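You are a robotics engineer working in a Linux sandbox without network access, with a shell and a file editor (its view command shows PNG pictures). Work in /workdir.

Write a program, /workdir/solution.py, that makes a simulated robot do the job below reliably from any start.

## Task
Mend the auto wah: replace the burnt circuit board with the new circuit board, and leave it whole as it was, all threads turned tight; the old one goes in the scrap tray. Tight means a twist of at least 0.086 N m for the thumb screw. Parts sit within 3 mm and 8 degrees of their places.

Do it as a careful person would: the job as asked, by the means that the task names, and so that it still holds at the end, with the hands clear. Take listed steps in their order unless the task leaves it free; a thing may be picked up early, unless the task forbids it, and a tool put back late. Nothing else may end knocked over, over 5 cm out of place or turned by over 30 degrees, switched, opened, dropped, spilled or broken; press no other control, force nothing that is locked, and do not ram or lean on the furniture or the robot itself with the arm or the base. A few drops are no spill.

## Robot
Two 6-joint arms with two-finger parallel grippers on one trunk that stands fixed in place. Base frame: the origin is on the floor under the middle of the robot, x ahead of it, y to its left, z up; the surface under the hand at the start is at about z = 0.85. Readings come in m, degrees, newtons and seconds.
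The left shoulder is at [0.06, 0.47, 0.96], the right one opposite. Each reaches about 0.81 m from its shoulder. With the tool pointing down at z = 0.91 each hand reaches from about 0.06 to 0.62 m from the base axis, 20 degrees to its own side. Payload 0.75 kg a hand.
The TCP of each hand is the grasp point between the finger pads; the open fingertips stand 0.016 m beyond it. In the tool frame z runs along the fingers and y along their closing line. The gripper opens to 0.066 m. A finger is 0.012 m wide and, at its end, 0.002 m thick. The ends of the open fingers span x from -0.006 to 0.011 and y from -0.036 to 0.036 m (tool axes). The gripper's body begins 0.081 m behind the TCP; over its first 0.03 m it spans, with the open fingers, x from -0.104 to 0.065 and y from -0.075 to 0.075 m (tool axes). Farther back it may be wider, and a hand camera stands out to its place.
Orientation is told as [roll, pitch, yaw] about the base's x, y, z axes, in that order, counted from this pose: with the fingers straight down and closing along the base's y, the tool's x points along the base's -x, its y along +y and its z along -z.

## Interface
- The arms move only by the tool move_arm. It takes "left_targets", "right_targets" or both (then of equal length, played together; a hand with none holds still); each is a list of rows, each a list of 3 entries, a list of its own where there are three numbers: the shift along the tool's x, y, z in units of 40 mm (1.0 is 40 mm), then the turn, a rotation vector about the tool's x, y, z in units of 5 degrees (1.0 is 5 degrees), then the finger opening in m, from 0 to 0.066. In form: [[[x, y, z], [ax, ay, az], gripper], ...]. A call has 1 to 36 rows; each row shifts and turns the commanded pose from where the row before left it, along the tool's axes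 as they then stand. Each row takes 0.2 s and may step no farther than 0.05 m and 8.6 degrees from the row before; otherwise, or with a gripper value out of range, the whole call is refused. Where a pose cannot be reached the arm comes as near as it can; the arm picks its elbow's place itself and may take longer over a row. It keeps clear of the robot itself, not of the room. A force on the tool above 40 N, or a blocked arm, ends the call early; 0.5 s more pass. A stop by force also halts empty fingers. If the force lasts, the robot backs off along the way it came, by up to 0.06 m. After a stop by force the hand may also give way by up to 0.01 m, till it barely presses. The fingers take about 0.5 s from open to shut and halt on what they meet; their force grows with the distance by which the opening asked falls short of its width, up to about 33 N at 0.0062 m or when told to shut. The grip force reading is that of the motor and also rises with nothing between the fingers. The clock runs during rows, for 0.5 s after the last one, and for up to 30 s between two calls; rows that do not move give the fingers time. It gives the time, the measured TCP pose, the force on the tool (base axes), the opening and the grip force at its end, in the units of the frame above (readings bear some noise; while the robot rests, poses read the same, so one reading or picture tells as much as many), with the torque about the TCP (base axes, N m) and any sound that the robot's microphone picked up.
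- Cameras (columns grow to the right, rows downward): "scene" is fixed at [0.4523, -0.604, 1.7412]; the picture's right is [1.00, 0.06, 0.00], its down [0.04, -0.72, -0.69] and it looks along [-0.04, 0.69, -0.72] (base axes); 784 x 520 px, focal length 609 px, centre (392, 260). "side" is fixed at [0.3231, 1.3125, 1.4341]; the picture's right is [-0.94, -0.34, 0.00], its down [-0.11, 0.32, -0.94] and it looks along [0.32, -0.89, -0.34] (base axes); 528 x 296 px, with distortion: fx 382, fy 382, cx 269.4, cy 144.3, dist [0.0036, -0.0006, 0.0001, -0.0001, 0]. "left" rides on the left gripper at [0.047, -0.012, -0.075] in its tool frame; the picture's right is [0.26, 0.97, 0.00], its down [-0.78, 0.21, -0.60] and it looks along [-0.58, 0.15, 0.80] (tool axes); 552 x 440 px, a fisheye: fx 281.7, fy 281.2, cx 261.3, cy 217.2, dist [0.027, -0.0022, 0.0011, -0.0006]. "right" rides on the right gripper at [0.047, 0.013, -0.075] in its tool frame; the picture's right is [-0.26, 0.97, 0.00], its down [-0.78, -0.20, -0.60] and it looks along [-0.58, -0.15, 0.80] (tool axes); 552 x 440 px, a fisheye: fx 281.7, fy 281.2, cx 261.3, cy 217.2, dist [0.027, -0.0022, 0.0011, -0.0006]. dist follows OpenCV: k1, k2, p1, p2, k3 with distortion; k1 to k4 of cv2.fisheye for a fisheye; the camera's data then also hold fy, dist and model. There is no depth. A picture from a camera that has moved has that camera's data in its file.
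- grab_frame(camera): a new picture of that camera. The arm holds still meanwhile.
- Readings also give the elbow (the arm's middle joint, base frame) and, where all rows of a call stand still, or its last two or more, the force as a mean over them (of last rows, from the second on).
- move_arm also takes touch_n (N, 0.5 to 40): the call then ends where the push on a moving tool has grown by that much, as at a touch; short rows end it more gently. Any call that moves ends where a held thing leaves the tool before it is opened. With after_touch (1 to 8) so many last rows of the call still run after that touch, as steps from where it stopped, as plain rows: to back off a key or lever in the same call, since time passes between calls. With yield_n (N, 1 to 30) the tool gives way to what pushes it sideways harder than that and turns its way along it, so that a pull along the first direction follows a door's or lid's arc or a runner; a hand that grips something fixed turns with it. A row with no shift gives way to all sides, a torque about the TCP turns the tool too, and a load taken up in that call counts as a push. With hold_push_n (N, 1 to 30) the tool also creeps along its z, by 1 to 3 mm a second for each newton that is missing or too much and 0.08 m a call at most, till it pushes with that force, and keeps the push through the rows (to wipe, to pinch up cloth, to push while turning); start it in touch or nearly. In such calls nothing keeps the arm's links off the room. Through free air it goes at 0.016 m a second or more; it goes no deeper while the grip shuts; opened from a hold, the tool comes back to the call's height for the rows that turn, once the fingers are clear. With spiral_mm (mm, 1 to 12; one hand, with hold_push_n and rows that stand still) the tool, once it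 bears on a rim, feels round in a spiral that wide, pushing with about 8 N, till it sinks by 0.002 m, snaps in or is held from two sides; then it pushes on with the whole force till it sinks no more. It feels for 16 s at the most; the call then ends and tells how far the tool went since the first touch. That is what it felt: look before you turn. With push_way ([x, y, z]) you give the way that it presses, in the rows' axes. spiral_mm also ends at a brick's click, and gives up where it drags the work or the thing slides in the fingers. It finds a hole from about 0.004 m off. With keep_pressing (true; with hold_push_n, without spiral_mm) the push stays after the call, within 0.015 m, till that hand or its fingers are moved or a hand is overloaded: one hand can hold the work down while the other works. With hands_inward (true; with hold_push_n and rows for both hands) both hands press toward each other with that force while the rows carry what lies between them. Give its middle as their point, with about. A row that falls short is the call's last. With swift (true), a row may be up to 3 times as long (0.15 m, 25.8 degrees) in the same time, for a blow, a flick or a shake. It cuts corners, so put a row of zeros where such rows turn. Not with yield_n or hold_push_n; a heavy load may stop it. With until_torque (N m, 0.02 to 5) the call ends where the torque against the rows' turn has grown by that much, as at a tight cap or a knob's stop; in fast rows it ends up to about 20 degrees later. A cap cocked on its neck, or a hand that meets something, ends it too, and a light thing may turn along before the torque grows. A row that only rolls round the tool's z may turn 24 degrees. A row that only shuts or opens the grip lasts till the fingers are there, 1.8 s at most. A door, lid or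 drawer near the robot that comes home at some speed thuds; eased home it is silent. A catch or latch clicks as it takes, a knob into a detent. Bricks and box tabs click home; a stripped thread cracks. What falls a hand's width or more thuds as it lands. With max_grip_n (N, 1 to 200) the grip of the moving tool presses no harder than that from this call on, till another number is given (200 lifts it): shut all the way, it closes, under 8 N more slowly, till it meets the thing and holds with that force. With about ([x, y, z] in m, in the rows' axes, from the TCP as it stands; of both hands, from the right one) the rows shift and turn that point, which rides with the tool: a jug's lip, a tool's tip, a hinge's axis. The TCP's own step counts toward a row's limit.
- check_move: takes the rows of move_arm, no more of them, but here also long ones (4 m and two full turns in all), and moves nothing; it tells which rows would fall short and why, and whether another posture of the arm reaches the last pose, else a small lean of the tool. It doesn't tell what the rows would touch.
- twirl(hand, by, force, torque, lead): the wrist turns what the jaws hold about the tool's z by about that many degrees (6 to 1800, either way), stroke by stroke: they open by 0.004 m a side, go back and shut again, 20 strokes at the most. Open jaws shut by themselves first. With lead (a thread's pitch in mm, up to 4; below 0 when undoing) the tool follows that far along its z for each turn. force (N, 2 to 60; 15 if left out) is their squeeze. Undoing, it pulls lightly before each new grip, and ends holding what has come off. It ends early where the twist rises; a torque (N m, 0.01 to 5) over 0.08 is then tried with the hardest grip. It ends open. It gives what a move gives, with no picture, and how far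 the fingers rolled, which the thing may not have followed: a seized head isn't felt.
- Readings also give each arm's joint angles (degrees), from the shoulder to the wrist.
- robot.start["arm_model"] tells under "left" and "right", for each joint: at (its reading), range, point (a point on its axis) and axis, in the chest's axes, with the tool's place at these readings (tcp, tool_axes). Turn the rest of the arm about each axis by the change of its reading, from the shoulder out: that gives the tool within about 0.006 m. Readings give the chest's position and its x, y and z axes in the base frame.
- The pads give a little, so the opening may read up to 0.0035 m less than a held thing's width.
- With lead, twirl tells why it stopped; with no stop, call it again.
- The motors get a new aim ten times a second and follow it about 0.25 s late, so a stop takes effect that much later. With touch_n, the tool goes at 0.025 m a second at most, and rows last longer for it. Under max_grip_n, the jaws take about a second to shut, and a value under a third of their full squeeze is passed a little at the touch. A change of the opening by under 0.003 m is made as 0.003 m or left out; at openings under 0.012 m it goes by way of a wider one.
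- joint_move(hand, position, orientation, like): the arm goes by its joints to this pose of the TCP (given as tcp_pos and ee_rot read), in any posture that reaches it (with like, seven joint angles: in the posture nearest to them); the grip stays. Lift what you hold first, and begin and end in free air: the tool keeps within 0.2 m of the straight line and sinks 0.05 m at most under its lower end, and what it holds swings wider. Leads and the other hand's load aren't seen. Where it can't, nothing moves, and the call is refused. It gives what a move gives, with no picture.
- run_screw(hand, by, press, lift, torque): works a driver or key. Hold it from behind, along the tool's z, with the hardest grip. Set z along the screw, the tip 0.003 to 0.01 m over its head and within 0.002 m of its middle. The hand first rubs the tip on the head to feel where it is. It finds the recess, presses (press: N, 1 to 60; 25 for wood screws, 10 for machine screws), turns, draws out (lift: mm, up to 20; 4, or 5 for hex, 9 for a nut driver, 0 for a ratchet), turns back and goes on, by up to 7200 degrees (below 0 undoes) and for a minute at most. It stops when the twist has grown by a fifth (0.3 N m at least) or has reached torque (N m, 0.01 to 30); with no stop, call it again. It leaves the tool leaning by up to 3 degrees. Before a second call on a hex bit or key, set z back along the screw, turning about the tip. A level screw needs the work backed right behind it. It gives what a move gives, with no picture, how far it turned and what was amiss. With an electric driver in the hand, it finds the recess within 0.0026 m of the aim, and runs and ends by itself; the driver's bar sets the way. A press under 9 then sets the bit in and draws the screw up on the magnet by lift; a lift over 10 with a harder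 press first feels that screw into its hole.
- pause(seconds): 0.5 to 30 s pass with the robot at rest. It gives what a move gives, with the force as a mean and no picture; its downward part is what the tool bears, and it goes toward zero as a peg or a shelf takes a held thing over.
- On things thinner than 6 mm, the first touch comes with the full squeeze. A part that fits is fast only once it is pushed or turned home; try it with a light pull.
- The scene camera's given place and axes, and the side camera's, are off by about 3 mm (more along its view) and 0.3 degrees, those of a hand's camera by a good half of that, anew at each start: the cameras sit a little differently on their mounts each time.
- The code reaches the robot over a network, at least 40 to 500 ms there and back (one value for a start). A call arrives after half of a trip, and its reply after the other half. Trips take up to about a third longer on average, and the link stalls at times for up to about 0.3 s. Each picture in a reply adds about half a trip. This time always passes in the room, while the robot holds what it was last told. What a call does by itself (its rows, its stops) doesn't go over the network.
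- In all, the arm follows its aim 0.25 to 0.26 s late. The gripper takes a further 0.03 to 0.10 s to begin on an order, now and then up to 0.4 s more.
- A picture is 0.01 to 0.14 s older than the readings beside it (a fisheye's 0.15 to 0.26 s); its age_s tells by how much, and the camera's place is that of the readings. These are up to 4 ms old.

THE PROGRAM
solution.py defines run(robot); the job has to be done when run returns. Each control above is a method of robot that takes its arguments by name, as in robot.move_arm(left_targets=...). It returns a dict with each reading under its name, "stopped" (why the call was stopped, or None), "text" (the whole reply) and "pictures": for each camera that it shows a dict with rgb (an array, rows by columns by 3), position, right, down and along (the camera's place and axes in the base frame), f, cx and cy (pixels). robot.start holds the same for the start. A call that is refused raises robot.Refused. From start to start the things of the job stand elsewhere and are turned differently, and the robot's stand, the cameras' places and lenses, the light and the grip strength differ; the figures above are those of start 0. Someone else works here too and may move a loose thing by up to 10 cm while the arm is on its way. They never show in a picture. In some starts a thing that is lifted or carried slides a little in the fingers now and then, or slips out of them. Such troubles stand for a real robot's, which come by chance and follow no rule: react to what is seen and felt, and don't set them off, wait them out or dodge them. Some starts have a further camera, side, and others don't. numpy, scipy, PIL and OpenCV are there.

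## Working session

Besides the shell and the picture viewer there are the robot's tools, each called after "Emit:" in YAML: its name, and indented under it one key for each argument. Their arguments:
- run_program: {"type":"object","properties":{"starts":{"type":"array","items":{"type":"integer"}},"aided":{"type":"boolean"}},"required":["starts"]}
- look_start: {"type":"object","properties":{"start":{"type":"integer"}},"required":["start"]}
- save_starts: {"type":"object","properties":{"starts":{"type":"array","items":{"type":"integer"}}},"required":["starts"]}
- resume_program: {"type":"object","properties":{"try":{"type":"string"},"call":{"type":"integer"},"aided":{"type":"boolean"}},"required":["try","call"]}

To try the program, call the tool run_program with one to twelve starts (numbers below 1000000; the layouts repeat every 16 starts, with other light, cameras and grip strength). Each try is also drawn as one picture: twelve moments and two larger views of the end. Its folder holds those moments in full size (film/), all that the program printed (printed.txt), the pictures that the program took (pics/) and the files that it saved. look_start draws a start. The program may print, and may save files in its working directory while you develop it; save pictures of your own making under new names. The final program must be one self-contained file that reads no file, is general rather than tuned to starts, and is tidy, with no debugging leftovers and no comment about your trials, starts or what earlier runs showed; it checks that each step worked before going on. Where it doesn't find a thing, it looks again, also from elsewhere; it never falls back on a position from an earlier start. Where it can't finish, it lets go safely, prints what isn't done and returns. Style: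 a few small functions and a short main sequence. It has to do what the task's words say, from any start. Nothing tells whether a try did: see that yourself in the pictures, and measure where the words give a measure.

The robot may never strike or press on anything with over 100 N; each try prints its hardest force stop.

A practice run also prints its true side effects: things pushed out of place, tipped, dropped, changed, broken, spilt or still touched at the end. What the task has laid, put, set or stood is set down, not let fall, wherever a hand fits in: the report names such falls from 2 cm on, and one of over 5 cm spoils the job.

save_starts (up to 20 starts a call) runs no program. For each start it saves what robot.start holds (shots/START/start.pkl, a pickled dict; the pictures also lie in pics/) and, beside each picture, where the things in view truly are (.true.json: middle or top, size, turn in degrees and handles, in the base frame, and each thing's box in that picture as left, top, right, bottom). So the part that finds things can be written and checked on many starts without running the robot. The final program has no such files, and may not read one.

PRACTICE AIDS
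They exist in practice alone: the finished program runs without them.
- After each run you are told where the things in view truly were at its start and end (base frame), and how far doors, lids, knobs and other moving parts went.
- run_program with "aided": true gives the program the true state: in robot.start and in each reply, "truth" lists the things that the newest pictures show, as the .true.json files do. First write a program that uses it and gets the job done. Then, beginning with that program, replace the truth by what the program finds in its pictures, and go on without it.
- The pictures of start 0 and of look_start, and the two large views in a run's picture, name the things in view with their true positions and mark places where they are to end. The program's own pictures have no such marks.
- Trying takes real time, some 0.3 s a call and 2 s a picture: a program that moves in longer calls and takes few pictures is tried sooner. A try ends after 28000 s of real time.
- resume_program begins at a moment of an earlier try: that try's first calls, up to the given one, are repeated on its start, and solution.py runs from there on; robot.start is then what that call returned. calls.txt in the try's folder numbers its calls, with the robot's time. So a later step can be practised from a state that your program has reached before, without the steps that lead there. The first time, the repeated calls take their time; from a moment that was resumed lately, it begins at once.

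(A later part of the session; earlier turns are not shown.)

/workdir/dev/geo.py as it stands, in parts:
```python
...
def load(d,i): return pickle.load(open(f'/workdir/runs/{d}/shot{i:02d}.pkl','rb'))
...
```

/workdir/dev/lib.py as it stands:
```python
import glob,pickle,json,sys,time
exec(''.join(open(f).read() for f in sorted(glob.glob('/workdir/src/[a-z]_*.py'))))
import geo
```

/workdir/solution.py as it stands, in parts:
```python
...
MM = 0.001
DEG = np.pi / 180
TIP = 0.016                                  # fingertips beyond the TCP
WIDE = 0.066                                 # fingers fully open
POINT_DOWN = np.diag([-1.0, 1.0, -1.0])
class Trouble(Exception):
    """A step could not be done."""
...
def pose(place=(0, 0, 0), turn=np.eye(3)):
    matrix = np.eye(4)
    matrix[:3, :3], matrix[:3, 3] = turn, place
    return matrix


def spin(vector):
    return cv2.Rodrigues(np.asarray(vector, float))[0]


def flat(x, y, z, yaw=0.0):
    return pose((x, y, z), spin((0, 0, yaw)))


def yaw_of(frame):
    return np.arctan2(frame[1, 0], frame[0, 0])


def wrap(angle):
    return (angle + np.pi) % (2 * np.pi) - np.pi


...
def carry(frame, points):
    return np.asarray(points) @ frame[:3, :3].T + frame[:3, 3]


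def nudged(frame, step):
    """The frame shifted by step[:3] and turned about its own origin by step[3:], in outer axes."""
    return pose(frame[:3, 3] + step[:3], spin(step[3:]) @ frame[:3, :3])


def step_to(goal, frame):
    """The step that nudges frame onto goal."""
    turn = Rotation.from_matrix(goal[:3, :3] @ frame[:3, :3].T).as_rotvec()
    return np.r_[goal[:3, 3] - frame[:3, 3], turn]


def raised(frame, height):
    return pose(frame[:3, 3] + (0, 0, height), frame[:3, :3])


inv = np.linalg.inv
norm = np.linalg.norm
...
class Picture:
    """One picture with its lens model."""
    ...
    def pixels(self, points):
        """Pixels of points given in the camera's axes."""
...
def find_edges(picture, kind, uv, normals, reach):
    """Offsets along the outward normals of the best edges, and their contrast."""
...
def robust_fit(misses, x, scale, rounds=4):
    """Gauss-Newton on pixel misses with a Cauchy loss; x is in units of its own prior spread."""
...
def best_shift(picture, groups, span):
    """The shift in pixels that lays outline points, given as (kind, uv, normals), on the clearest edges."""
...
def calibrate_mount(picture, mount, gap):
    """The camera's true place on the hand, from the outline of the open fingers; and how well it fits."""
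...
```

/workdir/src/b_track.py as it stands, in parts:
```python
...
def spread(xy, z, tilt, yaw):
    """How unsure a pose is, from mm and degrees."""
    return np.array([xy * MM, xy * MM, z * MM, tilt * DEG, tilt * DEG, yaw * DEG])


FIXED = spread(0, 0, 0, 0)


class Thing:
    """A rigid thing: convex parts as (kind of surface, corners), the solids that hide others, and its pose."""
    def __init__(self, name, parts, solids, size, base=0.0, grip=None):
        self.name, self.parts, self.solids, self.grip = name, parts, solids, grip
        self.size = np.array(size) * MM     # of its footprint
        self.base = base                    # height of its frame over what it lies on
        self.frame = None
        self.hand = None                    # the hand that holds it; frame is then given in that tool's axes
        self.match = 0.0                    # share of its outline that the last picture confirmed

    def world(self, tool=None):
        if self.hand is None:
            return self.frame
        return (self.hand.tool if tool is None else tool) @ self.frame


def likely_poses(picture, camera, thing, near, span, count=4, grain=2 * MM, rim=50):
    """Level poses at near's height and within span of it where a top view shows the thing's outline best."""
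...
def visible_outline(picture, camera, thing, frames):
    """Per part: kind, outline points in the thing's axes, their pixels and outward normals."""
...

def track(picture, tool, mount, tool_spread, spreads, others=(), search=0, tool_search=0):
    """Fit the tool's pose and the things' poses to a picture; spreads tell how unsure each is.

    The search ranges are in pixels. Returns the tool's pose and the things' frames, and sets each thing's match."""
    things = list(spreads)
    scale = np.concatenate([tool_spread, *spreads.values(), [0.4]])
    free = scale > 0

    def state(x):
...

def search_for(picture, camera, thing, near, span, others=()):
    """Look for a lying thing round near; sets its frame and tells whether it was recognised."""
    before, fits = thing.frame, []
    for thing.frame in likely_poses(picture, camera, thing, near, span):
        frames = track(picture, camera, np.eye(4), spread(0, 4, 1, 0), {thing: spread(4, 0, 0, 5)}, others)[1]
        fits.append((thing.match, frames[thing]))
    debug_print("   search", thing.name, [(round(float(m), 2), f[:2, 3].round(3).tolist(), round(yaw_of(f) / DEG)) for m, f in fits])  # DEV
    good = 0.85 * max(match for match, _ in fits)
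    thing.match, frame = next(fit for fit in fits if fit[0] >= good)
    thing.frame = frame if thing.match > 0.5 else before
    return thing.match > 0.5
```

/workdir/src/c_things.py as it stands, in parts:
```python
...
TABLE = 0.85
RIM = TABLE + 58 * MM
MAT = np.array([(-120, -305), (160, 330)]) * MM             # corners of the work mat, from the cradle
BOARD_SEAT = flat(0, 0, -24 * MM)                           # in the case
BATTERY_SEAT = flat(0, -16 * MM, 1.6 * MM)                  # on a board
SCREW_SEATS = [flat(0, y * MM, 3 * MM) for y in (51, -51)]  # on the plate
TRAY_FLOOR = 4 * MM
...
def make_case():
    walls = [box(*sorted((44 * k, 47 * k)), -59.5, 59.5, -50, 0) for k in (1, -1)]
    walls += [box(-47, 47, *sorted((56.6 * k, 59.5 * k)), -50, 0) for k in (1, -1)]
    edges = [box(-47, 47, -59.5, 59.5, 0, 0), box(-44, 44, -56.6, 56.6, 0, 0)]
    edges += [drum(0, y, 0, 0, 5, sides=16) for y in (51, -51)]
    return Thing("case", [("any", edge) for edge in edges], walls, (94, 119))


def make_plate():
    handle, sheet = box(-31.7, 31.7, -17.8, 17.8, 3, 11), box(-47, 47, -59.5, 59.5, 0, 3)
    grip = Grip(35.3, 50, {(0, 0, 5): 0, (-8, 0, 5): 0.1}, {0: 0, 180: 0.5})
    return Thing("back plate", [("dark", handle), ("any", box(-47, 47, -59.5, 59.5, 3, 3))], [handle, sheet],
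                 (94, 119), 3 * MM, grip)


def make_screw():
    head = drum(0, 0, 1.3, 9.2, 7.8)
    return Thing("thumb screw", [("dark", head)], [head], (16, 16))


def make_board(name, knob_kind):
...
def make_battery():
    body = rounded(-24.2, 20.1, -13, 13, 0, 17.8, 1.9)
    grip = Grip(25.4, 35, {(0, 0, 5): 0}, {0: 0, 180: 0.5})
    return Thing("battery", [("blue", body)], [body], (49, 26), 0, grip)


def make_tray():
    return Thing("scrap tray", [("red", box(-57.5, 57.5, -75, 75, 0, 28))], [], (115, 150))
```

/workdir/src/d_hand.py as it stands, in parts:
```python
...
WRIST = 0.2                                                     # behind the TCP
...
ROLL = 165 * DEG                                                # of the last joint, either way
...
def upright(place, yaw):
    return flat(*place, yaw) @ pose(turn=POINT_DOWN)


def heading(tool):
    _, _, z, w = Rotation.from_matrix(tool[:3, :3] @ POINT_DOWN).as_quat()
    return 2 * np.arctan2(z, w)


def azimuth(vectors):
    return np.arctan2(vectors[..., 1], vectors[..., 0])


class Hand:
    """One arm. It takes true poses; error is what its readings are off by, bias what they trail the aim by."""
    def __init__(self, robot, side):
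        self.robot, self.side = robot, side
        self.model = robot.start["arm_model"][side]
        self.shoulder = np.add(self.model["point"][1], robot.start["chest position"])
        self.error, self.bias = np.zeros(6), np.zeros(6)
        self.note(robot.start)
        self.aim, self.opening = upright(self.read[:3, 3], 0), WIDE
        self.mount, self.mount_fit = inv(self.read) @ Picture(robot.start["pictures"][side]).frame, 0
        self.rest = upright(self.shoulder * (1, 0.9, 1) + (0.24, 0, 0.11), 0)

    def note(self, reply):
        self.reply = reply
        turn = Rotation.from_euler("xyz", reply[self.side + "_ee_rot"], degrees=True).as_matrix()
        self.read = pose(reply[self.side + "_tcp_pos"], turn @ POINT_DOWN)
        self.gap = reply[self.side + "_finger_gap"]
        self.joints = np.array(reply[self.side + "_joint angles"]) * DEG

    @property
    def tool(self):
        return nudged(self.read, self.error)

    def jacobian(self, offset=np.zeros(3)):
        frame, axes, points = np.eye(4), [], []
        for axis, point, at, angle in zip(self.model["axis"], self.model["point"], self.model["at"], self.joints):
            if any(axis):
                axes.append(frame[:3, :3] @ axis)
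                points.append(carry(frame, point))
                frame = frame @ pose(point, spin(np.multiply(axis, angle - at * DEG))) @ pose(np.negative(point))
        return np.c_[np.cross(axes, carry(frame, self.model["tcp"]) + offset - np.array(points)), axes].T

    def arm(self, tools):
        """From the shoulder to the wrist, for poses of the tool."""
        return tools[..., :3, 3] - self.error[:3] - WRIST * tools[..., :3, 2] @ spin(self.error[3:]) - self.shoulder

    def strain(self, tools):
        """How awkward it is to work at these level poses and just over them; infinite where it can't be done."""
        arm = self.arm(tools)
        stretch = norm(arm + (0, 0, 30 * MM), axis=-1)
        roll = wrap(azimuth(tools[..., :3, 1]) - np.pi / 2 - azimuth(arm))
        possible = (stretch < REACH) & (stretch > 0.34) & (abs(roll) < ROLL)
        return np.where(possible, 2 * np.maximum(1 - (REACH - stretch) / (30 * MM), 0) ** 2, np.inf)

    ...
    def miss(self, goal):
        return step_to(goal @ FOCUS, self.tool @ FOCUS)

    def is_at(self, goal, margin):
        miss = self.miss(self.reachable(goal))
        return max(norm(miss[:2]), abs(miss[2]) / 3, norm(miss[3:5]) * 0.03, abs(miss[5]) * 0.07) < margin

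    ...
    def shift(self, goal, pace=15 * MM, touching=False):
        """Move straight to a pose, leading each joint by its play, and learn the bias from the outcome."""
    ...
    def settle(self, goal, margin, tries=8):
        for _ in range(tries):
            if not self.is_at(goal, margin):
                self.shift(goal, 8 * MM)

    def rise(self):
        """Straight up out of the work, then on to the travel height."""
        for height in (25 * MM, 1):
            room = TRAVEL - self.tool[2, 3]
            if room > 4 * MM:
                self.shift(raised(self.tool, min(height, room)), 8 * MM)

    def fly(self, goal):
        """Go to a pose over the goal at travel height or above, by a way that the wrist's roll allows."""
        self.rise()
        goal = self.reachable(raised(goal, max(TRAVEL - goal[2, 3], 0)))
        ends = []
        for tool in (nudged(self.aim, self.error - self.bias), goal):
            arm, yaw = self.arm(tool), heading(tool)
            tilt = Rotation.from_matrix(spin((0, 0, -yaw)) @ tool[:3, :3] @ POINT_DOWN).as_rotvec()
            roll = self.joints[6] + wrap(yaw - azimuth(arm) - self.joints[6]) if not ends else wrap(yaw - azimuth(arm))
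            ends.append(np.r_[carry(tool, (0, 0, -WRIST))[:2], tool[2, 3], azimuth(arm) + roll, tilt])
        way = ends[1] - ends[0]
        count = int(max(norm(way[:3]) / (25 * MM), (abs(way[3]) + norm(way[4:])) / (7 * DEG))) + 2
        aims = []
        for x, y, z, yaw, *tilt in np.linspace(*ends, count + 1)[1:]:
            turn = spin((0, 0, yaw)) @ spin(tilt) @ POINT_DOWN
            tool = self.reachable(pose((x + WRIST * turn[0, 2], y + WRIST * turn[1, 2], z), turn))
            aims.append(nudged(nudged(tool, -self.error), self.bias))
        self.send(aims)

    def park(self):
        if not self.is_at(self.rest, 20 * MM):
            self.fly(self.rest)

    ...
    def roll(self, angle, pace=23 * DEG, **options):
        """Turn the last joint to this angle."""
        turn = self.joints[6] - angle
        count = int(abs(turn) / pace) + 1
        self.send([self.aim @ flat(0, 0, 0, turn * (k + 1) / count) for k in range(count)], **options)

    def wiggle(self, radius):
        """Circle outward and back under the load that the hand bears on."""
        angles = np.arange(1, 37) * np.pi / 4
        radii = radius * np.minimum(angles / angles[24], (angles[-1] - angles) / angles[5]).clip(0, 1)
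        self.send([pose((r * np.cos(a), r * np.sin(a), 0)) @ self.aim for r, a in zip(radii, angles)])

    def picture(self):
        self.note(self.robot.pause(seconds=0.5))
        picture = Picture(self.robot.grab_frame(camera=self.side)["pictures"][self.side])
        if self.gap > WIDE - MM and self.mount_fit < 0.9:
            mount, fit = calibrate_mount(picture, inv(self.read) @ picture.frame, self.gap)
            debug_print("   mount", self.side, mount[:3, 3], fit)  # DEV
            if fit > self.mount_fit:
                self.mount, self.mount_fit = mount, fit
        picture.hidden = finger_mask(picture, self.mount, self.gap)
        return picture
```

```bash
cd /workdir && python3 - <<'E'
import re
s=open('src/b_track.py').read()
s=s.replace('''        self.frame = None
        self.hand = None                    # the hand that holds it; frame is then given in that tool's axes
        self.match = 0.0                    # share of its outline that the last picture confirmed

    def world(self, tool=None):
        if self.hand is None:
            return self.frame
        return (self.hand.tool if tool is None else tool) @ self.frame
''','''        self.on, self.frame = None, None    # the thing or hand that carries it, if any, and its pose there
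        self.match = 0.0                    # share of its outline that the last picture confirmed

    def world(self, trial={}):
        """Its pose in the base frame; trial may hold other poses for it and for its carriers."""
        frame = trial.get(self, self.frame)
        return frame if self.on is None else self.on.world(trial) @ frame

    def root(self):
        return self.on.root() if isinstance(self.on, Thing) else self

    def pass_to(self, carrier):
        self.on, self.frame = carrier, self.world() if carrier is None else inv(carrier.world()) @ self.world()
''')
a=s.index('def track(');b=s.index('def search_for(')
s=s[:a]+'''def track(picture, holder, mount, spreads, others=(), search=0):
    """Fit the poses of the camera's holder and of things to a picture; spreads tell how unsure each is.

    Each thing is first sought, with what it carries, within search pixels. Sets their match, returns the poses."""
    things = [thing for thing in spreads if thing is not holder]
    scale = np.concatenate([*spreads.values(), [0.4]])
    free = scale > 0

    def state(x):
        steps = np.zeros(len(scale))
        steps[free] = x * scale[free]
        trial = {t: t.frame @ nudged(np.eye(4), steps[6 * k:6 * k + 6]) for k, t in enumerate(spreads)}
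        return trial, holder.world(trial) @ mount, steps[-1]

    def misses(x):
        trial, camera, bloom = state(x)
        to_camera = {thing: inv(camera) @ thing.world(trial) for thing in things}
        return np.concatenate([
            (((picture.pixels(carry(to_camera[thing], points)) - found) * normals).sum(1) - bloom * dark) * ok
            for thing, points, found, normals, dark, ok in edges] + [[0.0]])

    x = np.zeros(free.sum())
    for reach in (7, 5, 3, 2, 2):
        trial, camera, _ = state(x)
        frames = {thing: thing.world(trial) for thing in (*things, *others)}
        groups = [(thing, *group) for thing in things for group in visible_outline(picture, camera, thing, frames)]
        shifts = {root: best_shift(picture, [(k, uv, n) for t, k, _, uv, n in groups if t.root() is root], search)
                  for root in {thing.root() for thing in things}}
        search, edges = 0, []
        for thing, kind, points, uv, normals in groups:
            uv = uv + shifts[thing.root()]
            offsets, strength = find_edges(picture, kind, uv, normals, min(reach, 4 if kind == "any" else 7))
            clear = strength > (12 if kind == "any" else 16)
            edges.append((thing, points, uv + offsets[:, None] * normals, normals, kind == "dark", clear))
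        x = robust_fit(misses, x, max(0.6, reach / 4), rounds=3)
    close = np.split(abs(misses(x)) < 1, np.cumsum([len(edge[1]) for edge in edges]))
    for thing in things:
        hits = [c & edge[5] for c, edge in zip(close, edges) if edge[0] is thing]
        thing.match = np.concatenate(hits).sum() / max(sum(map(len, hits)), 10) if hits else 0.0
    debug_fit(picture, edges, close)  # DEV
    return state(x)[0]


def search_for(picture, camera, thing, near, span, others=()):
    """Look for a lying thing round near; sets its pose and tells whether it was recognised."""
    holder = Thing("camera", [], [], ())
    holder.frame = pose(camera[:3, 3])
    before, thing.on, fits = (thing.on, thing.frame), None, []
    for thing.frame in likely_poses(picture, camera, thing, near, span):
        spreads = {holder: spread(0, 4, 1, 0), thing: spread(4, 0, 0, 5)}
        frame = track(picture, holder, pose(turn=camera[:3, :3]), spreads, others)[thing]
        fits.append((thing.match, frame))
    debug_print("   search", thing.name, [(round(float(m), 2), f[:2, 3].round(3).tolist(), round(yaw_of(f) / DEG)) for m, f in fits])  # DEV
    good = 0.85 * max(match for match, _ in fits)
    thing.match, frame = next(fit for fit in fits if fit[0] >= good)
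    thing.on, thing.frame = (None, frame) if thing.match > SEEN else before
    return thing.match > SEEN
'''
s=s.replace('FIXED = spread(0, 0, 0, 0)\n','FIXED = spread(0, 0, 0, 0)\nSEEN = 0.5                                  # share of its outline by which a thing is recognised\n')
open('src/b_track.py','w').write(s)

s=open('src/d_hand.py').read()
s=s.replace('''        self.mount, self.mount_fit = inv(self.read) @ Picture(robot.start["pictures"][side]).frame, 0
''','''        self.mount_fit = -1
        self.calibrate(Picture(robot.start["pictures"][side]))
''')
s=s.replace('''    @property
    def tool(self):
        return nudged(self.read, self.error)
''','''    @property
    def tool(self):
        return nudged(self.read, self.error)

    frame = tool

    def world(self, trial={}):
        return trial.get(self, self.tool)
''')
s=s.replace('''        self.joints = np.array(reply[self.side + "_joint angles"]) * DEG
''','''        self.joints = np.array(reply[self.side + "_joint angles"]) * DEG

    def calibrate(self, picture):
        mount, fit = calibrate_mount(picture, inv(self.read) @ picture.frame, self.gap)
        debug_print("   mount", self.side, mount[:3, 3], fit)  # DEV
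        if fit > self.mount_fit:
            self.mount, self.mount_fit = mount, fit
''')
a=s.index('        if self.gap > WIDE - MM');b=s.index('        picture.hidden =')
s=s[:a]+'''        if self.mount_fit < 0.85 and self.gap > WIDE - MM:
            self.calibrate(picture)
'''+s[b:]
s=s.replace("roll = wrap(azimuth(tools[..., :3, 1]) - np.pi / 2 - azimuth(arm))","roll = wrap(azimuth(tools[..., :3, 1]) - np.pi / 2 - self.error[5] - azimuth(arm))")
s=s.replace('''            arm, yaw = self.arm(tool), heading(tool)
            tilt = Rotation.from_matrix(spin((0, 0, -yaw)) @ tool[:3, :3] @ POINT_DOWN).as_rotvec()
            roll = self.joints[6] + wrap(yaw - azimuth(arm) - self.joints[6]) if not ends else wrap(yaw - azimuth(arm))
            ends.append(np.r_[carry(tool, (0, 0, -WRIST))[:2], tool[2, 3], azimuth(arm) + roll, tilt])
''','''            yaw = azimuth(self.arm(tool)) + self.rolled(tool) + self.error[5]
            tilt = Rotation.from_matrix(spin((0, 0, -yaw)) @ tool[:3, :3] @ POINT_DOWN).as_rotvec()
            ends.append(np.r_[carry(tool, (0, 0, -WRIST))[:2], tool[2, 3], yaw, tilt])
''')
s=s.replace('''    def strain(self''','''    def rolled(self, tool):
        """The angle of the last joint for a pose of the tool."""
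        return wrap(heading(tool) - self.error[5] - azimuth(self.arm(tool)))

    def strain(self''')
s=s.replace("turn = self.joints[6] - angle","turn = self.rolled(self.tool) - angle")
open('src/d_hand.py','w').write(s)
E
cat > src/e_bench.py <<'E'


# ---------------------------------------------------------------- what is where

LYING = spread(15, 0, 0, 10)
SEATED = spread(0.7, 0, 0, 0.7)
HELD = spread(1, 1, 1.5, 2)
UNSURE = spread(3, 3, 4, 4)
THREADED = spread(0.3, 2, 0, 0)


class Seat:
    """Where a thing may go on another, and the heights over it at which the hand takes aim, with margins in mm."""

    def __init__(self, on, frames, stops, leeway=2.0):
        self.on, self.frames, self.leeway = on, np.array(frames), leeway * MM
        self.stops = np.array(stops) * MM

    def holds(self, thing):
        steps = np.array([step_to(thing.frame, frame) for frame in self.frames])
        fits = abs(steps) < (self.leeway, self.leeway, 0.8 * self.leeway, 3 * DEG, 3 * DEG, 30 * self.leeway)
        return thing.on is self.on and fits.all(1).any()


class Bench:
    """The hands and the things, as far as they are known."""

    def __init__(self, robot):
        self.robot = robot
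        self.hands = [Hand(robot, "left"), Hand(robot, "right")]
        self.case, self.plate, self.tray, self.battery = make_case(), make_plate(), make_tray(), make_battery()
        self.old, self.new = make_board("burnt board", "any"), make_board("new board", "yellow")
        self.screws = [make_screw(), make_screw()]
        self.things = [self.case, self.plate, self.tray, self.battery, self.old, self.new, *self.screws]
        for screw, seat in zip(self.screws, SCREW_SEATS):
            screw.on, screw.frame = self.plate, seat

    def known(self):
        return [thing for thing in self.things if thing.frame is not None and thing.root().frame is not None]

    def context(self, thing):
        """What to look at along with a thing, and how unsure each is."""
        if thing is self.case and self.plate.on is thing:
            return {self.plate: FIXED}
        if thing is self.plate and thing.on in (None, self.case):
            return {thing: FIXED, **dict.fromkeys(self.screws, THREADED)}
        if isinstance(thing.on, Thing):
            return {thing: SEATED, **self.context(thing.on)}
        return {thing: FIXED if thing.on is None else HELD}

    def look(self, hand, spreads, search=0):
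        """Correct the hand's pose and the things' poses by a picture; tells whether the first thing was seen."""
        picture = hand.picture()
        debug_shot(hand, picture, spreads)  # DEV
        doubt = spread(2, 3, 3, 3) if search else spread(2, 2, 1, 1)
        poses = track(picture, hand, hand.mount, {hand: doubt, **spreads}, self.known(), search)
        seen = [thing for thing in spreads if thing.match > SEEN]
        if any(thing.root().on is None for thing in seen):
            hand.error = step_to(poses[hand], hand.read)
        for thing in seen:
            thing.frame = poses[thing]
        debug_look(hand, spreads)  # DEV
        return next(iter(spreads)) in seen

    def use(self, hand):
        for other in self.hands:
            if other is not hand:
                other.park()

    def find(self, thing, near, span, hand=None):
        """Search for a lying thing with the scene camera, then with a hand's camera from several places."""
        others = [other for other in self.known() if other.root() is not thing]
        picture = Picture(self.robot.grab_frame(camera="scene")["pictures"]["scene"])
        if search_for(picture, picture.frame, thing, near, span, others):
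            return
        for dx, dy in ((0, 0), (-0.06, 0.08), (-0.06, -0.08), (0.04, 0.16), (0.04, -0.16)):
            view = upright((near[0, 3] + dx - 0.04, near[1, 3] + dy, TABLE + 0.2), 0)
            eye = hand or min(self.hands, key=lambda h: norm(h.arm(view)))
            self.use(eye)
            eye.fly(view)
            picture = eye.picture()
            if search_for(picture, eye.tool @ eye.mount, thing, near, span, others):
                return
        raise Trouble(f"the {thing.name} was not found")

    def free_spots(self, thing):
        """Poses on the mat where the thing has room, and a cost for each."""
        centre = self.case.world()[:3, 3]
        xs, ys = (centre[k] + np.arange(*MAT[:, k], 15 * MM) for k in (0, 1))
        spots = np.array([flat(0, 0, TABLE + thing.base, yaw * DEG) for yaw in range(0, 360, 30)])
        spots = np.repeat(spots[None], len(xs) * len(ys), 0)
        spots[..., :2, 3] = np.stack(np.meshgrid(xs, ys), -1).reshape(-1, 1, 2)
        spots = spots.reshape(-1, 4, 4)
        grid = np.stack(np.meshgrid(*np.linspace(-thing.size / 2, thing.size / 2, 4).T, [0], [1]), -1).reshape(-1, 4)
        points = (spots @ grid.T).transpose(0, 2, 1)[..., :3]
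        room = np.minimum(points[..., :2] - centre[:2] - MAT[0], centre[:2] + MAT[1] - points[..., :2]).min((1, 2)) + 0.01
        for other in self.known():
            if other.on is None and other is not thing:
                outside = abs(carry(inv(other.frame), points)[..., :2]) - other.size / 2
                room = np.minimum(room, outside.max(2).min(1))
        costs = 2 * norm(spots[:, :2, 3] - centre[:2], axis=1) + 20 * np.maximum(0.03 - room, 0)
        return spots[room > 0.01], costs[room > 0.01]

    def plan(self, thing, seat):
        """The hand, its grip, and the goal: on the seat, or on the mat if there is none or no hand gets there."""
        def strains(frames):
            return np.array([hand.strain(frames[:, None] @ thing.grip.tools) for hand in self.hands])

        spots, costs = self.free_spots(thing)
        goals = [(None, spot) for spot in spots]
        costs = costs + 0.1 * abs(wrap(azimuth(spots[:, :3, 0]) - yaw_of(thing.world())))
        ends = strains(spots)
        if seat:
            finals = strains(seat.on.world() @ seat.frames)
            onward = (ends + thing.grip.costs + finals.min(1, keepdims=True)).min((0, 2))
            goals += [(seat, frame) for frame in seat.frames]
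            ends, costs = np.hstack([ends, finals]), np.r_[costs + onward + 2, np.zeros(len(seat.frames))]
        total = strains(thing.world()[None]) + thing.grip.costs + ends + costs[:, None]
        hand, goal, grip = np.unravel_index(np.argmin(total), total.shape)
        if np.isinf(total.min()):
            raise Trouble(f"no hand can move the {thing.name}")
        debug_plan(self, thing, hand, grip, goals[goal], total.min())  # DEV
        return self.hands[hand], thing.grip.tools[grip], *goals[goal]
E
cat > src/f_moves.py <<'E'


# ---------------------------------------------------------------- picking and placing

def approach(bench, hand, goal, spreads, margin):
    """Steer to goal(), which each picture makes more exact."""
    hand.settle(goal(), 2 * MM, tries=2)
    for _ in range(3):
        bench.look(hand, spreads)
        near = hand.is_at(goal(), 2.5 * MM)
        hand.settle(goal(), margin)
        if near:
            return


def sight(bench, hand, thing, also={}):
    """The first look at a thing after a flight; tells whether it is about where it was thought to be."""
    spreads = {**bench.context(thing), **also}
    if thing.root() is not bench.case:
        spreads[thing.root()] = LYING
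    return bench.look(hand, spreads, search=40)


def visit(bench, hand, thing, grip):
    bench.use(hand)
    hand.opening = WIDE
    hand.fly(raised(thing.world() @ grip, 35 * MM))
    if thing.on is None:
        hand.shift(raised(thing.world() @ grip, 60 * MM))
    if not sight(bench, hand, thing):
        raise Trouble(f"the {thing.name} isn't where it was")


def pick(bench, hand, thing, grip):
    def goal(height=0):
        return raised(thing.world() @ grip, height)

    hand.opening = thing.grip.opening
    if not hand.is_at(raised(goal(), hand.tool[2, 3] - goal()[2, 3]), 15 * MM):
        hand.fly(goal(35 * MM))
    approach(bench, hand, lambda: goal(18 * MM), bench.context(thing), 1.5 * MM)
    if thing.match < SEEN:
        raise Trouble(f"the {thing.name} isn't where it was")
    approach(bench, hand, goal, bench.context(thing), 0.8 * MM)
    hand.grip(0)
    debug_reply(hand, "gripped")  # DEV
    if abs(hand.gap - thing.grip.width) > 2 * MM:
        raise Trouble(f"the grip on the {thing.name} failed")
    thing.pass_to(hand)
    hand.shift(raised(hand.tool, 14 * MM), 3 * MM)
    hand.rise()


def lower(hand, goal, press):
    """Go down to a pose and bear on it; where the way is blocked, feel round. Tells whether it got there."""
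    hand.shift(raised(goal, -press), 2 * MM, touching=True)
    for radius in (2 * MM, 3.5 * MM):
        debug_print("   lowered to", round(-hand.miss(goal)[2] / MM, 1))  # DEV
        if hand.miss(goal)[2] > -1.5 * MM:
            return True
        hand.wiggle(radius)
    debug_print("   lowered to", round(-hand.miss(goal)[2] / MM, 1))  # DEV
    return hand.miss(goal)[2] > -1.5 * MM


def put(bench, hand, thing, seat, frame):
    def goal(height=0):
        return raised(frame if seat is None else seat.on.world() @ frame, height) @ inv(thing.frame)

    if seat:
        sideways = goal()[:3, 1] * np.sign(goal()[:3, 1] @ -hand.arm(goal()))
        hand.fly(pose(70 * MM * sideways) @ goal())
        if not sight(bench, hand, seat.on, {thing: UNSURE}):
            raise Trouble(f"the {seat.on.name} isn't where it was")
        hand.fly(goal())
        for height, margin in seat.stops:
            approach(bench, hand, lambda: goal(height), {thing: HELD, **bench.context(seat.on)}, margin)
        lower(hand, goal(), 4 * MM)
    else:
        hand.fly(goal())
        bench.look(hand, {thing: UNSURE}, search=24)
        hand.settle(goal(15 * MM), 2 * MM, tries=3)
        hand.shift(goal(-4 * MM), 3 * MM, touching=True)
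    debug_reply(hand, "down")  # DEV
    hand.grip(thing.grip.opening)
    thing.on, thing.frame = seat and seat.on, frame
    hand.shift(raised(hand.tool, 25 * MM), 5 * MM)
    hand.opening = WIDE
    hand.shift(raised(hand.tool, 10 * MM))
    return bench.look(hand, {**bench.context(thing), thing: UNSURE if seat else LYING}, search=12)


def move(bench, thing, seat):
    """Take a thing one stage on its way; tells whether it is now on the seat, or on the mat if there is no seat."""
    hand = None
    for _ in range(3):
        chosen, grip, onto, frame = bench.plan(thing, seat)
        if chosen is hand:
            break
        hand = chosen
        visit(bench, hand, thing, grip)
    pick(bench, chosen, thing, grip)
    seen = put(bench, chosen, thing, onto, frame)
    debug_truth(bench, thing)  # DEV
    return seen and (seat is None or seat.holds(thing))


def bring(bench, thing, seat=None):
    for _ in range(4):
        if move(bench, thing, seat):
            return
    raise Trouble(f"the {thing.name} can't be brought to its place")


# ---------------------------------------------------------------- the thumb screws

def head_grip(screw, yaw, height=0):
    return upright(carry(screw.world(), (0, 0, 3 * MM + TIP + height)), yaw)


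def go_to_screw(bench, screw):
    """Bring the nearer hand over a screw, with its fingers a little wider than the head."""
    hand = min(bench.hands, key=lambda h: norm(h.arm(head_grip(screw, 0))))
    bench.use(hand)
    hand.opening = WIDE
    hand.fly(head_grip(screw, 0))
    if not sight(bench, hand, bench.plate):
        raise Trouble("the back plate isn't where it was")
    hand.opening = 26 * MM
    approach(bench, hand, lambda: head_grip(screw, 0, 12 * MM), bench.context(bench.plate), 1.5 * MM)
    hand.shift(head_grip(screw, 0), 5 * MM)
    return hand


def take_head(bench, hand, screw, roll):
    """Wind the wrist back to this angle and grip the head; tells how high the screw stands."""
    hand.roll(roll)
    yaw = heading(hand.tool)
    approach(bench, hand, lambda: head_grip(screw, yaw), bench.context(bench.plate), 0.8 * MM)
    hand.grip(0)
    if abs(hand.gap - 14.5 * MM) > 2 * MM:
        raise Trouble("the grip on a thumb screw failed")
    debug_print("   screw at", (screw.frame[:3, 3] / MM).round(2), "gap", hand.gap)  # DEV
    return screw.frame[2, 3]


def undo(bench, screw):
    """Turn a screw back until it rises no more."""
    hand, heights = go_to_screw(bench, screw), []
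    for _ in range(16):
        heights.append(take_head(bench, hand, screw, -ROLL))
        hand.roll(ROLL)
        hand.grip(26 * MM)
        if len(heights) > 7 and heights[-1] - heights[0] > 3 * MM and heights[-1] - heights[-3] < 0.8 * MM:
            return
    raise Trouble("a thumb screw doesn't come loose")


def tighten(bench, screw):
    hand = go_to_screw(bench, screw)
    for _ in range(16):
        take_head(bench, hand, screw, ROLL)
        hand.roll(-ROLL, 8 * DEG, until_torque=0.15)
        debug_reply(hand, "turned")  # DEV
        stopped = hand.reply["stopped"]
        hand.grip(26 * MM)
        if stopped:
            return
    raise Trouble("a thumb screw doesn't get tight")
E
cat > src/g_job.py <<'E'


# ---------------------------------------------------------------- the job

def survey(bench):
    """Find the pedal, the new board and the tray."""
    lid = make_plate()
    lid.parts += [("dark", carry(seat, make_screw().parts[0][1])) for seat in SCREW_SEATS]
    bench.find(lid, flat(0.38, 0.05, RIM), 0.25)
    bench.case.frame = flat(*lid.frame[:3, 3], wrap(2 * yaw_of(lid.frame)) / 2)
    bench.plate.on, bench.plate.frame = bench.case, np.eye(4)
    for thing in (bench.new, bench.tray):
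        bench.find(thing, flat(0.38, lid.frame[1, 3] - 0.15, TABLE), 0.25)
    hand = min(bench.hands, key=lambda h: norm(h.arm(upright(lid.frame[:3, 3], 0))))
    bench.use(hand)
    hand.fly(upright(lid.frame[:3, 3], 0))
    if not bench.look(hand, {bench.plate: FIXED, bench.case: spread(15, 0, 0, 0.5)}, search=50):
        raise Trouble("the pedal was not found")


def open_pedal(bench):
    bring(bench, bench.plate)
    bench.old.on, bench.old.frame = bench.case, BOARD_SEAT
    bench.battery.on, bench.battery.frame = bench.old, BATTERY_SEAT


def steps(bench):
    in_tray = Seat(bench.tray, [flat(0, 0, TRAY_FLOOR, yaw * DEG) for yaw in (0, 15, -15, 90, -90, 180, 165, -165)],
                   [(32, 2)], leeway=8)
    on_pins = Seat(bench.case, [BOARD_SEAT], [(28, 0.5), (11, 0.45)])
    in_pocket = Seat(bench.new, [BATTERY_SEAT], [(26, 2), (10, 0.45)])
    on_case = Seat(bench.case, [np.eye(4)], [(13, 0.6), (6, 0.4)])
    return [
        ("find the things", survey),
        ("undo the first screw", undo, bench.screws[0]),
        ("undo the second screw", undo, bench.screws[1]),
        ("take off the back plate", open_pedal),
        ("take out the battery", bring, bench.battery),
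        ("put the burnt board in the scrap tray", bring, bench.old, in_tray),
        ("fit the new board", bring, bench.new, on_pins),
        ("put the battery back", bring, bench.battery, in_pocket),
        ("put the back plate on", bring, bench.plate, on_case),
        ("tighten the first screw", tighten, bench.screws[0]),
        ("tighten the second screw", tighten, bench.screws[1]),
    ]


def run(robot):
    robot = Proxy(robot)  # DEV
    bench = Bench(robot)
    to_do = steps(bench)
    debug_resume(bench, to_do)  # DEV
    try:
        while to_do:
            debug_step(bench, to_do)  # DEV
            _, step, *things = to_do[0]
            step(bench, *things)
            to_do.pop(0)
    except (Trouble, robot.Refused) as trouble:
        print(f"Stopped, as {trouble}. Not done: {', '.join(step[0] for step in to_do)}.")
        debug_truth(bench)  # DEV
    bench.use(None)
E
cat > src/z_dev.py <<'E'


import pickle, os, copy, sys
np.set_printoptions(precision=4, suppress=True, linewidth=200)
DBG = dict(n=0, quiet=False, last=None, call=0)
RESUME = None   # (run folder, call)
STOP = None
_Picture_init = Picture.__init__
def _init(self, data):
    _Picture_init(self, data); self.data = data
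Picture.__init__ = _init
U = spread(1, 1, 1, 1)
def debug_print(*a):
    if DBG['quiet']: return
    if 'log' not in DBG: DBG['log'] = open('log.txt', 'w')
    print(*a, file=DBG['log'], flush=True)
def debug_reply(hand, tag):
    l = hand.reply; h = hand.side
    ex = [x for x in l['text'].split('\n') if not x.startswith(('left_', 'right_', 'chest', 'clock', 'left joints', 'right joints', 'stops so far'))]
    if ex or tag != 'send':
        debug_print('#%d' % DBG['call'], tag, h, 't=%.1f' % l['clock'], 'tool', hand.tool[:3, 3], l[h + '_ee_rot'], 'F', l[h + '_wrist_force'], 'T', l[h + '_ft_torque'], 'gap', l[h + '_finger_gap'], l[h + '_grip_force'], ' | '.join(ex))
def _state(bench):
    ids = {x: k for k, x in enumerate(bench.things + bench.hands)}
    return dict(things=[(ids.get(t.on), t.frame) for t in bench.things],
                hands=[{k: v for k, v in vars(h).items() if k not in ('robot', 'rest')} for h in bench.hands])
def _restore(bench, state):
    every = bench.things + bench.hands
    for t, (on, frame) in zip(bench.things, state['things']): t.on, t.frame = None if on is None else every[on], frame
    for h, d in zip(bench.hands, state['hands']): vars(h).update(d)
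def debug_shot(hand, picture, spreads=(), tag=''):
    bench = DBG['bench']
    d = dict(pic=_pack(dict(pictures=dict(p=picture.data)))['pictures']['p'], cam=hand.side, tag=tag or DBG.get('step', ''), state=_state(bench),
             spreads=[(bench.things.index(t), s) for t, s in dict(spreads).items()], truth=DBG.get('truth'))
    DBG['last'] = d; DBG['lastpic'] = picture
    DBG['n'] += 1; pickle.dump(d, open('shot%03d.pkl' % DBG['n'], 'wb'))
def debug_fit(picture, edges, close):
    picture.fit = [(e[2], e[5], c) for e, c in zip(edges, close)]
    if DBG.get('lastpic') is picture:
        DBG['last']['fit'] = picture.fit
        pickle.dump(DBG['last'], open('shot%03d.pkl' % DBG['n'], 'wb'))
def _show(t):
    f = t.frame
    if isinstance(t.on, Hand): f = pose(turn=POINT_DOWN) @ f
    r = Rotation.from_matrix(f[:3, :3]).as_euler('xyz', degrees=True)
    return '%s %.2f %s %s' % (t.name.split()[-1], t.match, (f[:3, 3] / MM).round(1).tolist(), r.round(1).tolist())
def debug_look(hand, spreads):
    debug_print('   LOOK', DBG['n'], '#%d' % DBG['call'], hand.side, (hand.error / U).round(1), ' | '.join(_show(t) for t in spreads))
def debug_plan(bench, thing, hand, grip, goal, cost):
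    g = thing.grip.tools[grip]
    debug_print('   PLAN', thing.name, bench.hands[hand].side, 'yaw', round(heading(g) / DEG), 'lean', round(np.arcsin((spin((0, 0, -heading(g))) @ g[:3, 2])[0]) / DEG),
                'to', goal[0] and goal[0].on.name, goal[1][:3, 3], round(yaw_of(goal[1]) / DEG), 'cost %.2f' % cost)
def debug_truth(bench, thing=None):
    if 'truth' not in bench.robot.start: return
    for t in bench.robot.grab_frame(camera='scene')['truth']:
        if any(n in t['name'] for n in ('board', 'blue batt', 'plate', 'screw', 'pedal case', 'scrap')) and 'centre' in t:
            debug_print('   TRUE', t['name'], t['centre'], t['yaw'], t['tilt'], t['foot_top_z'])
def debug_step(bench, to_do):
    DBG['step'] = to_do[0][0]
    clock = max(h.reply['clock'] for h in bench.hands)
    debug_print('=== STEP', to_do[0][0], '#%d' % DBG['call'], 't=%.0f' % clock)
    pickle.dump((len(to_do), DBG['n'], _state(bench)), open('ckpt%04d.pkl' % DBG['call'], 'wb'))
    if STOP is not None and STOP in to_do[0][0]: raise Trouble('of the stop')
def debug_resume(bench, to_do):
    DBG['bench'] = bench
    if RESUME:
        left, DBG['n'], state = pickle.load(open('/workdir/runs/%s/ckpt%04d.pkl' % RESUME, 'rb'))
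        _restore(bench, state); del to_do[:len(to_do) - left]; DBG['call'] = RESUME[1]
def _pack(r):
    r = dict(r)
    if r.get('pictures'):
        r['pictures'] = {c: {**p, 'rgb': cv2.imencode('.png', p['rgb'])[1]} for c, p in r['pictures'].items()}
    return r
class Proxy:
    def __init__(self, robot):
        self.robot = robot; self.Refused = robot.Refused
        self.start = pickle.load(open('/workdir/runs/%s/start.pkl' % RESUME[0], 'rb')) if RESUME else robot.start
        pickle.dump(self.start, open('start.pkl', 'wb'))
    def __getattr__(self, name):
        def call(**k):
            DBG['call'] += 1
            r = getattr(self.robot, name)(**k)
            if r.get('truth'): DBG['truth'] = r['truth']
            return r
        return call
E
sed -i 's/return Thing("case", \[("any", edge) for edge in edges\], walls, (94, 119))/return Thing("case", [("any", edge) for edge in edges], walls, (180, 170))/; s/\[body\], (49, 26), 0, grip/[body], (56, 56), 0, grip/' src/c_things.py
sed -i 's/# of its footprint/# of the room that it takes up/' src/b_track.py
cat > mk.sh <<'E'
#!/bin/bash
# mk.sh [python line to append]
cd /workdir; cat src/[a-y]_*.py src/z_dev.py > solution.py; for l in "$@"; do echo "$l" >> solution.py; done; python3 -m py_compile solution.py
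E
cat > dev/t_plan.py <<'E'
exec(open('/workdir/dev/lib.py').read())
def debug_print(*a):
    if a[0].startswith('   PLAN'): print(*a)
class R: pass
for i in range(16):
    r=R();r.start=pickle.load(open(f'/workdir/shots/{i}/start.pkl','rb'))
    r.grab_frame=lambda camera:r.start
    b=Bench(r);S=steps(b);t0=time.time()
    for h in b.hands: h.fly=h.park=lambda *a:None
    b.look=lambda *a,**k:True
    survey(b);print(i,b.case.frame[:2,3],round(yaw_of(b.case.frame)/DEG,1),[round(min(norm(h.arm(head_grip(s,0))) for h in b.hands),3) for s in b.screws])
    def bring(b,t,seat=None):
        for k in range(3):
            h,g,onto,f=b.plan(t,seat);t.on,t.frame=onto and onto.on,f
            if onto is seat:return
    for s in S[3:9]:
        try: (bring if s[1].__name__=='bring' else s[1])(b,*s[2:])
        except Trouble as e: print('  FAIL',e)
    print('  %.1fs'%(time.time()-t0))
E
cd dev && python3 t_plan.py
```

```text
0 [0.3603 0.0686] -0.0 [np.float64(0.492), np.float64(0.569)]
   PLAN back plate left yaw 0 lean 0 to None [0.3603 0.2436 0.853 ] 0 cost 0.35
   PLAN battery left yaw 0 lean 0 to None [0.4653 0.2136 0.85  ] 0 cost 0.36
   PLAN burnt board right yaw 75 lean 25 to scrap tray [0.    0.    0.004] 0 cost 1.75
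   PLAN new board right yaw 75 lean 25 to case [ 0.     0.    -0.024] 0 cost 1.75
   PLAN battery left yaw 0 lean 0 to new board [ 0.     -0.016   0.0016] 0 cost 0.00
   PLAN back plate left yaw 0 lean 0 to case [0. 0. 0.] 0 cost 0.00
  2.0s
1 [0.413  0.1234] -0.1 [np.float64(0.491), np.float64(0.558)]
   PLAN back plate left yaw 0 lean 0 to None [0.413  0.2984 0.853 ] 0 cost 0.35
   PLAN battery left yaw 0 lean 0 to None [0.518  0.2684 0.85  ] 0 cost 0.36
  FAIL no hand can move the burnt board
   PLAN new board left yaw 60 lean -17 to case [ 0.     0.    -0.024] 0 cost 1.32
   PLAN battery left yaw 0 lean 0 to new board [ 0.     -0.016   0.0016] 0 cost 0.00
   PLAN back plate left yaw 0 lean 0 to case [0. 0. 0.] 0 cost 0.00
  1.8s
2 [0.3578 0.1091] 0.3 [np.float64(0.462), np.float64(0.536)]
   PLAN back plate left yaw 0 lean 0 to None [0.3578 0.2841 0.853 ] 0 cost 0.35
   PLAN battery left yaw 0 lean 0 to None [0.4628 0.2541 0.85  ] 0 cost 0.36
  FAIL no hand can move the burnt board
   PLAN new board left yaw 105 lean 20 to case [ 0.     0.    -0.024] 0 cost 2.09
   PLAN battery left yaw 0 lean 0 to new board [ 0.     -0.016   0.0016] 0 cost 0.00
   PLAN back plate left yaw 0 lean 0 to case [0. 0. 0.] 0 cost 0.00
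  1.7s
3 [0.3676 0.0669] -0.1 [np.float64(0.497), np.float64(0.574)]
   PLAN back plate left yaw 0 lean 0 to None [0.3676 0.2419 0.853 ] 0 cost 0.35
   PLAN battery left yaw 0 lean 0 to None [0.4726 0.2119 0.85  ] 0 cost 0.36
   PLAN burnt board right yaw 75 lean 25 to scrap tray [0.    0.    0.004] 0 cost 1.81
   PLAN new board left yaw 75 lean -12 to case [ 0.     0.    -0.024] 0 cost 0.48
   PLAN battery left yaw 0 lean 0 to new board [ 0.     -0.016   0.0016] 0 cost 0.00
   PLAN back plate left yaw 0 lean 0 to case [0. 0. 0.] 0 cost 0.00
  1.8s
4 [0.4135 0.1156] 0.1 [np.float64(0.496), np.float64(0.564)]
   PLAN back plate left yaw 0 lean 0 to None [0.4135 0.2906 0.853 ] 0 cost 0.35
   PLAN battery left yaw 0 lean 0 to None [0.5185 0.2606 0.85  ] 0 cost 0.36
  FAIL no hand can move the burnt board
   PLAN new board left yaw 105 lean -12 to case [ 0.     0.    -0.024] 0 cost 0.46
   PLAN battery left yaw 0 lean 0 to new board [ 0.     -0.016   0.0016] 0 cost 0.00
   PLAN back plate left yaw 0 lean 0 to case [0. 0. 0.] 0 cost 0.00
  1.9s
5 [0.4141 0.0213] 0.2 [np.float64(0.559), np.float64(0.59)]
   PLAN back plate left yaw 0 lean 12 to None [0.4141 0.1963 0.853 ] 0 cost 0.94
   PLAN battery left yaw 0 lean 16 to None [0.5191 0.1663 0.85  ] 0 cost 1.17
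   PLAN burnt board right yaw 75 lean 20 to scrap tray [0.    0.    0.004] 0 cost 1.58
   PLAN new board right yaw 90 lean 25 to case [ 0.     0.    -0.024] 0 cost 1.74
   PLAN battery left yaw 0 lean 16 to new board [ 0.     -0.016   0.0016] 0 cost 0.81
   PLAN back plate left yaw 0 lean 12 to case [0. 0. 0.] 0 cost 0.59
  2.1s
6 [ 0.3583 -0.0323] 0.2 [np.float64(0.567), np.float64(0.517)]
   PLAN back plate left yaw 0 lean 20 to None [0.3583 0.1427 0.853 ] 0 cost 1.74
   PLAN battery right yaw 0 lean 0 to None [ 0.3433 -0.1723  0.85  ] 0 cost 0.48
   PLAN burnt board right yaw 90 lean 4 to scrap tray [0.    0.    0.004] 0 cost 0.04
   PLAN new board right yaw 90 lean 8 to case [ 0.     0.    -0.024] 0 cost 0.16
   PLAN battery right yaw 0 lean 0 to new board [ 0.     -0.016   0.0016] 0 cost 0.00
   PLAN back plate left yaw 0 lean 20 to case [0. 0. 0.] 0 cost 1.39
  2.0s
7 [0.358  0.0771] -0.3 [np.float64(0.484), np.float64(0.561)]
   PLAN back plate left yaw 0 lean 0 to None [0.358  0.2521 0.853 ] 0 cost 0.35
   PLAN battery left yaw 0 lean 0 to None [0.463  0.2221 0.85  ] 0 cost 0.36
   PLAN burnt board right yaw 75 lean 25 to scrap tray [0.    0.    0.004] 0 cost 1.98
   PLAN new board right yaw 75 lean 25 to case [ 0.     0.    -0.024] 0 cost 1.98
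   PLAN battery left yaw 0 lean 0 to new board [ 0.     -0.016   0.0016] 0 cost 0.00
   PLAN back plate left yaw 0 lean 0 to case [0. 0. 0.] 0 cost 0.00
  2.0s
8 [0.3655 0.1116] -0.1 [np.float64(0.466), np.float64(0.538)]
   PLAN back plate left yaw 0 lean 0 to None [0.3655 0.2866 0.853 ] 0 cost 0.35
   PLAN battery left yaw 0 lean 0 to None [0.4705 0.2566 0.85  ] 0 cost 0.36
   PLAN burnt board left yaw 105 lean -17 to scrap tray [0.    0.    0.004] -165 cost 1.46
   PLAN new board left yaw 90 lean -8 to case [ 0.     0.    -0.024] 0 cost 0.16
   PLAN battery left yaw 0 lean 0 to new board [ 0.     -0.016   0.0016] 0 cost 0.00
   PLAN back plate left yaw 0 lean 0 to case [0. 0. 0.] 0 cost 0.00
  2.0s
9 [0.3573 0.1634] -0.1 [np.float64(0.427), np.float64(0.495)]
   PLAN back plate left yaw 0 lean 0 to None [0.3573 0.3384 0.853 ] 0 cost 0.35
   PLAN battery left yaw 0 lean 0 to None [0.4623 0.3084 0.85  ] 0 cost 0.36
   PLAN burnt board left yaw 90 lean -8 to scrap tray [0.    0.    0.004] -165 cost 0.24
   PLAN new board left yaw 90 lean 0 to case [ 0.     0.    -0.024] 0 cost 0.00
   PLAN battery left yaw 0 lean 0 to new board [ 0.     -0.016   0.0016] 0 cost 0.00
   PLAN back plate left yaw 0 lean 0 to case [0. 0. 0.] 0 cost 0.00
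  2.0s
10 [0.416  0.0197] 0.1 [np.float64(0.561), np.float64(0.59)]
   PLAN back plate left yaw 0 lean 12 to None [0.416  0.1947 0.853 ] 0 cost 1.03
   PLAN battery left yaw 0 lean 16 to None [0.521  0.1647 0.85  ] 0 cost 1.27
   PLAN burnt board right yaw 75 lean 20 to scrap tray [0.    0.    0.004] 0 cost 1.58
   PLAN new board right yaw 75 lean 20 to case [ 0.     0.    -0.024] 0 cost 1.58
   PLAN battery left yaw 0 lean 16 to new board [ 0.     -0.016   0.0016] 0 cost 0.91
   PLAN back plate left yaw 0 lean 12 to case [0. 0. 0.] 0 cost 0.68
  2.1s
11 [0.4135 0.1589] 0.3 [np.float64(0.47), np.float64(0.534)]
   PLAN back plate left yaw 0 lean 0 to None [0.4135 0.3339 0.853 ] 0 cost 0.35
   PLAN battery left yaw 0 lean 0 to None [0.5185 0.3039 0.85  ] 0 cost 0.36
   PLAN burnt board left yaw 90 lean -8 to scrap tray [0.    0.    0.004] -15 cost 0.17
   PLAN new board right yaw 90 lean 0 to None [0.3385 0.0039 0.85  ] 180 cost 2.71
   PLAN new board left yaw 90 lean 4 to case [ 0.     0.    -0.024] 0 cost 0.06
   PLAN battery left yaw 0 lean 0 to new board [ 0.     -0.016   0.0016] 0 cost 0.00
   PLAN back plate left yaw 0 lean 0 to case [0. 0. 0.] 0 cost 0.00
  2.2s
12 [0.4158 0.1601] -0.0 [np.float64(0.472), np.float64(0.534)]
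   PLAN back plate left yaw 0 lean 0 to None [0.4158 0.3351 0.853 ] 0 cost 0.35
   PLAN battery left yaw 0 lean 0 to None [0.5208 0.3051 0.85  ] 0 cost 0.36
   PLAN burnt board left yaw 90 lean -17 to scrap tray [0.    0.    0.004] 15 cost 2.21
   PLAN new board left yaw 90 lean 0 to case [ 0.     0.    -0.024] 0 cost 0.00
   PLAN battery left yaw 0 lean 0 to new board [ 0.     -0.016   0.0016] 0 cost 0.00
   PLAN back plate left yaw 0 lean 0 to case [0. 0. 0.] 0 cost 0.00
  2.0s
13 [ 0.411  -0.0421] -0.5 [np.float64(0.604), np.float64(0.542)]
   PLAN back plate right yaw 0 lean 8 to None [ 0.366  -0.2871  0.853 ] -90 cost 1.10
   PLAN battery right yaw 0 lean 16 to None [0.321  0.0879 0.85  ] 90 cost 1.79
   PLAN burnt board right yaw 75 lean 8 to scrap tray [0.    0.    0.004] 0 cost 0.35
   PLAN new board right yaw 75 lean 8 to case [ 0.     0.    -0.024] 0 cost 0.35
   PLAN battery right yaw 0 lean 16 to new board [ 0.     -0.016   0.0016] 0 cost 0.96
   PLAN back plate right yaw 0 lean 8 to case [0. 0. 0.] 0 cost 0.19
  2.2s
14 [0.4126 0.1188] -0.0 [np.float64(0.493), np.float64(0.561)]
   PLAN back plate left yaw 0 lean 0 to None [0.4126 0.2938 0.853 ] 0 cost 0.35
   PLAN battery left yaw 0 lean 0 to None [0.5176 0.2638 0.85  ] 0 cost 0.36
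   PLAN burnt board left yaw 105 lean -17 to None [ 0.3526 -0.1262  0.85  ] 30 cost 5.28
   PLAN burnt board right yaw 90 lean -8 to scrap tray [0.    0.    0.004] 0 cost 0.16
   PLAN new board left yaw 105 lean 12 to case [ 0.     0.    -0.024] 0 cost 0.72
   PLAN battery left yaw 0 lean 0 to new board [ 0.     -0.016   0.0016] 0 cost 0.00
   PLAN back plate left yaw 0 lean 0 to case [0. 0. 0.] 0 cost 0.00
  2.1s
15 [0.4078 0.0686] 0.1 [np.float64(0.522), np.float64(0.595)]
   PLAN back plate left yaw 0 lean 0 to None [0.4078 0.2436 0.853 ] 0 cost 0.35
   PLAN battery left yaw 0 lean 4 to None [0.5128 0.2136 0.85  ] 0 cost 0.40
   PLAN burnt board right yaw 60 lean 25 to scrap tray [0.    0.    0.004] 0 cost 3.59
   PLAN new board left yaw 105 lean -12 to case [ 0.     0.    -0.024] 0 cost 0.54
   PLAN battery left yaw 0 lean 4 to new board [ 0.     -0.016   0.0016] 0 cost 0.04
   PLAN back plate left yaw 0 lean 0 to case [0. 0. 0.] 0 cost 0.00
  2.1s
```

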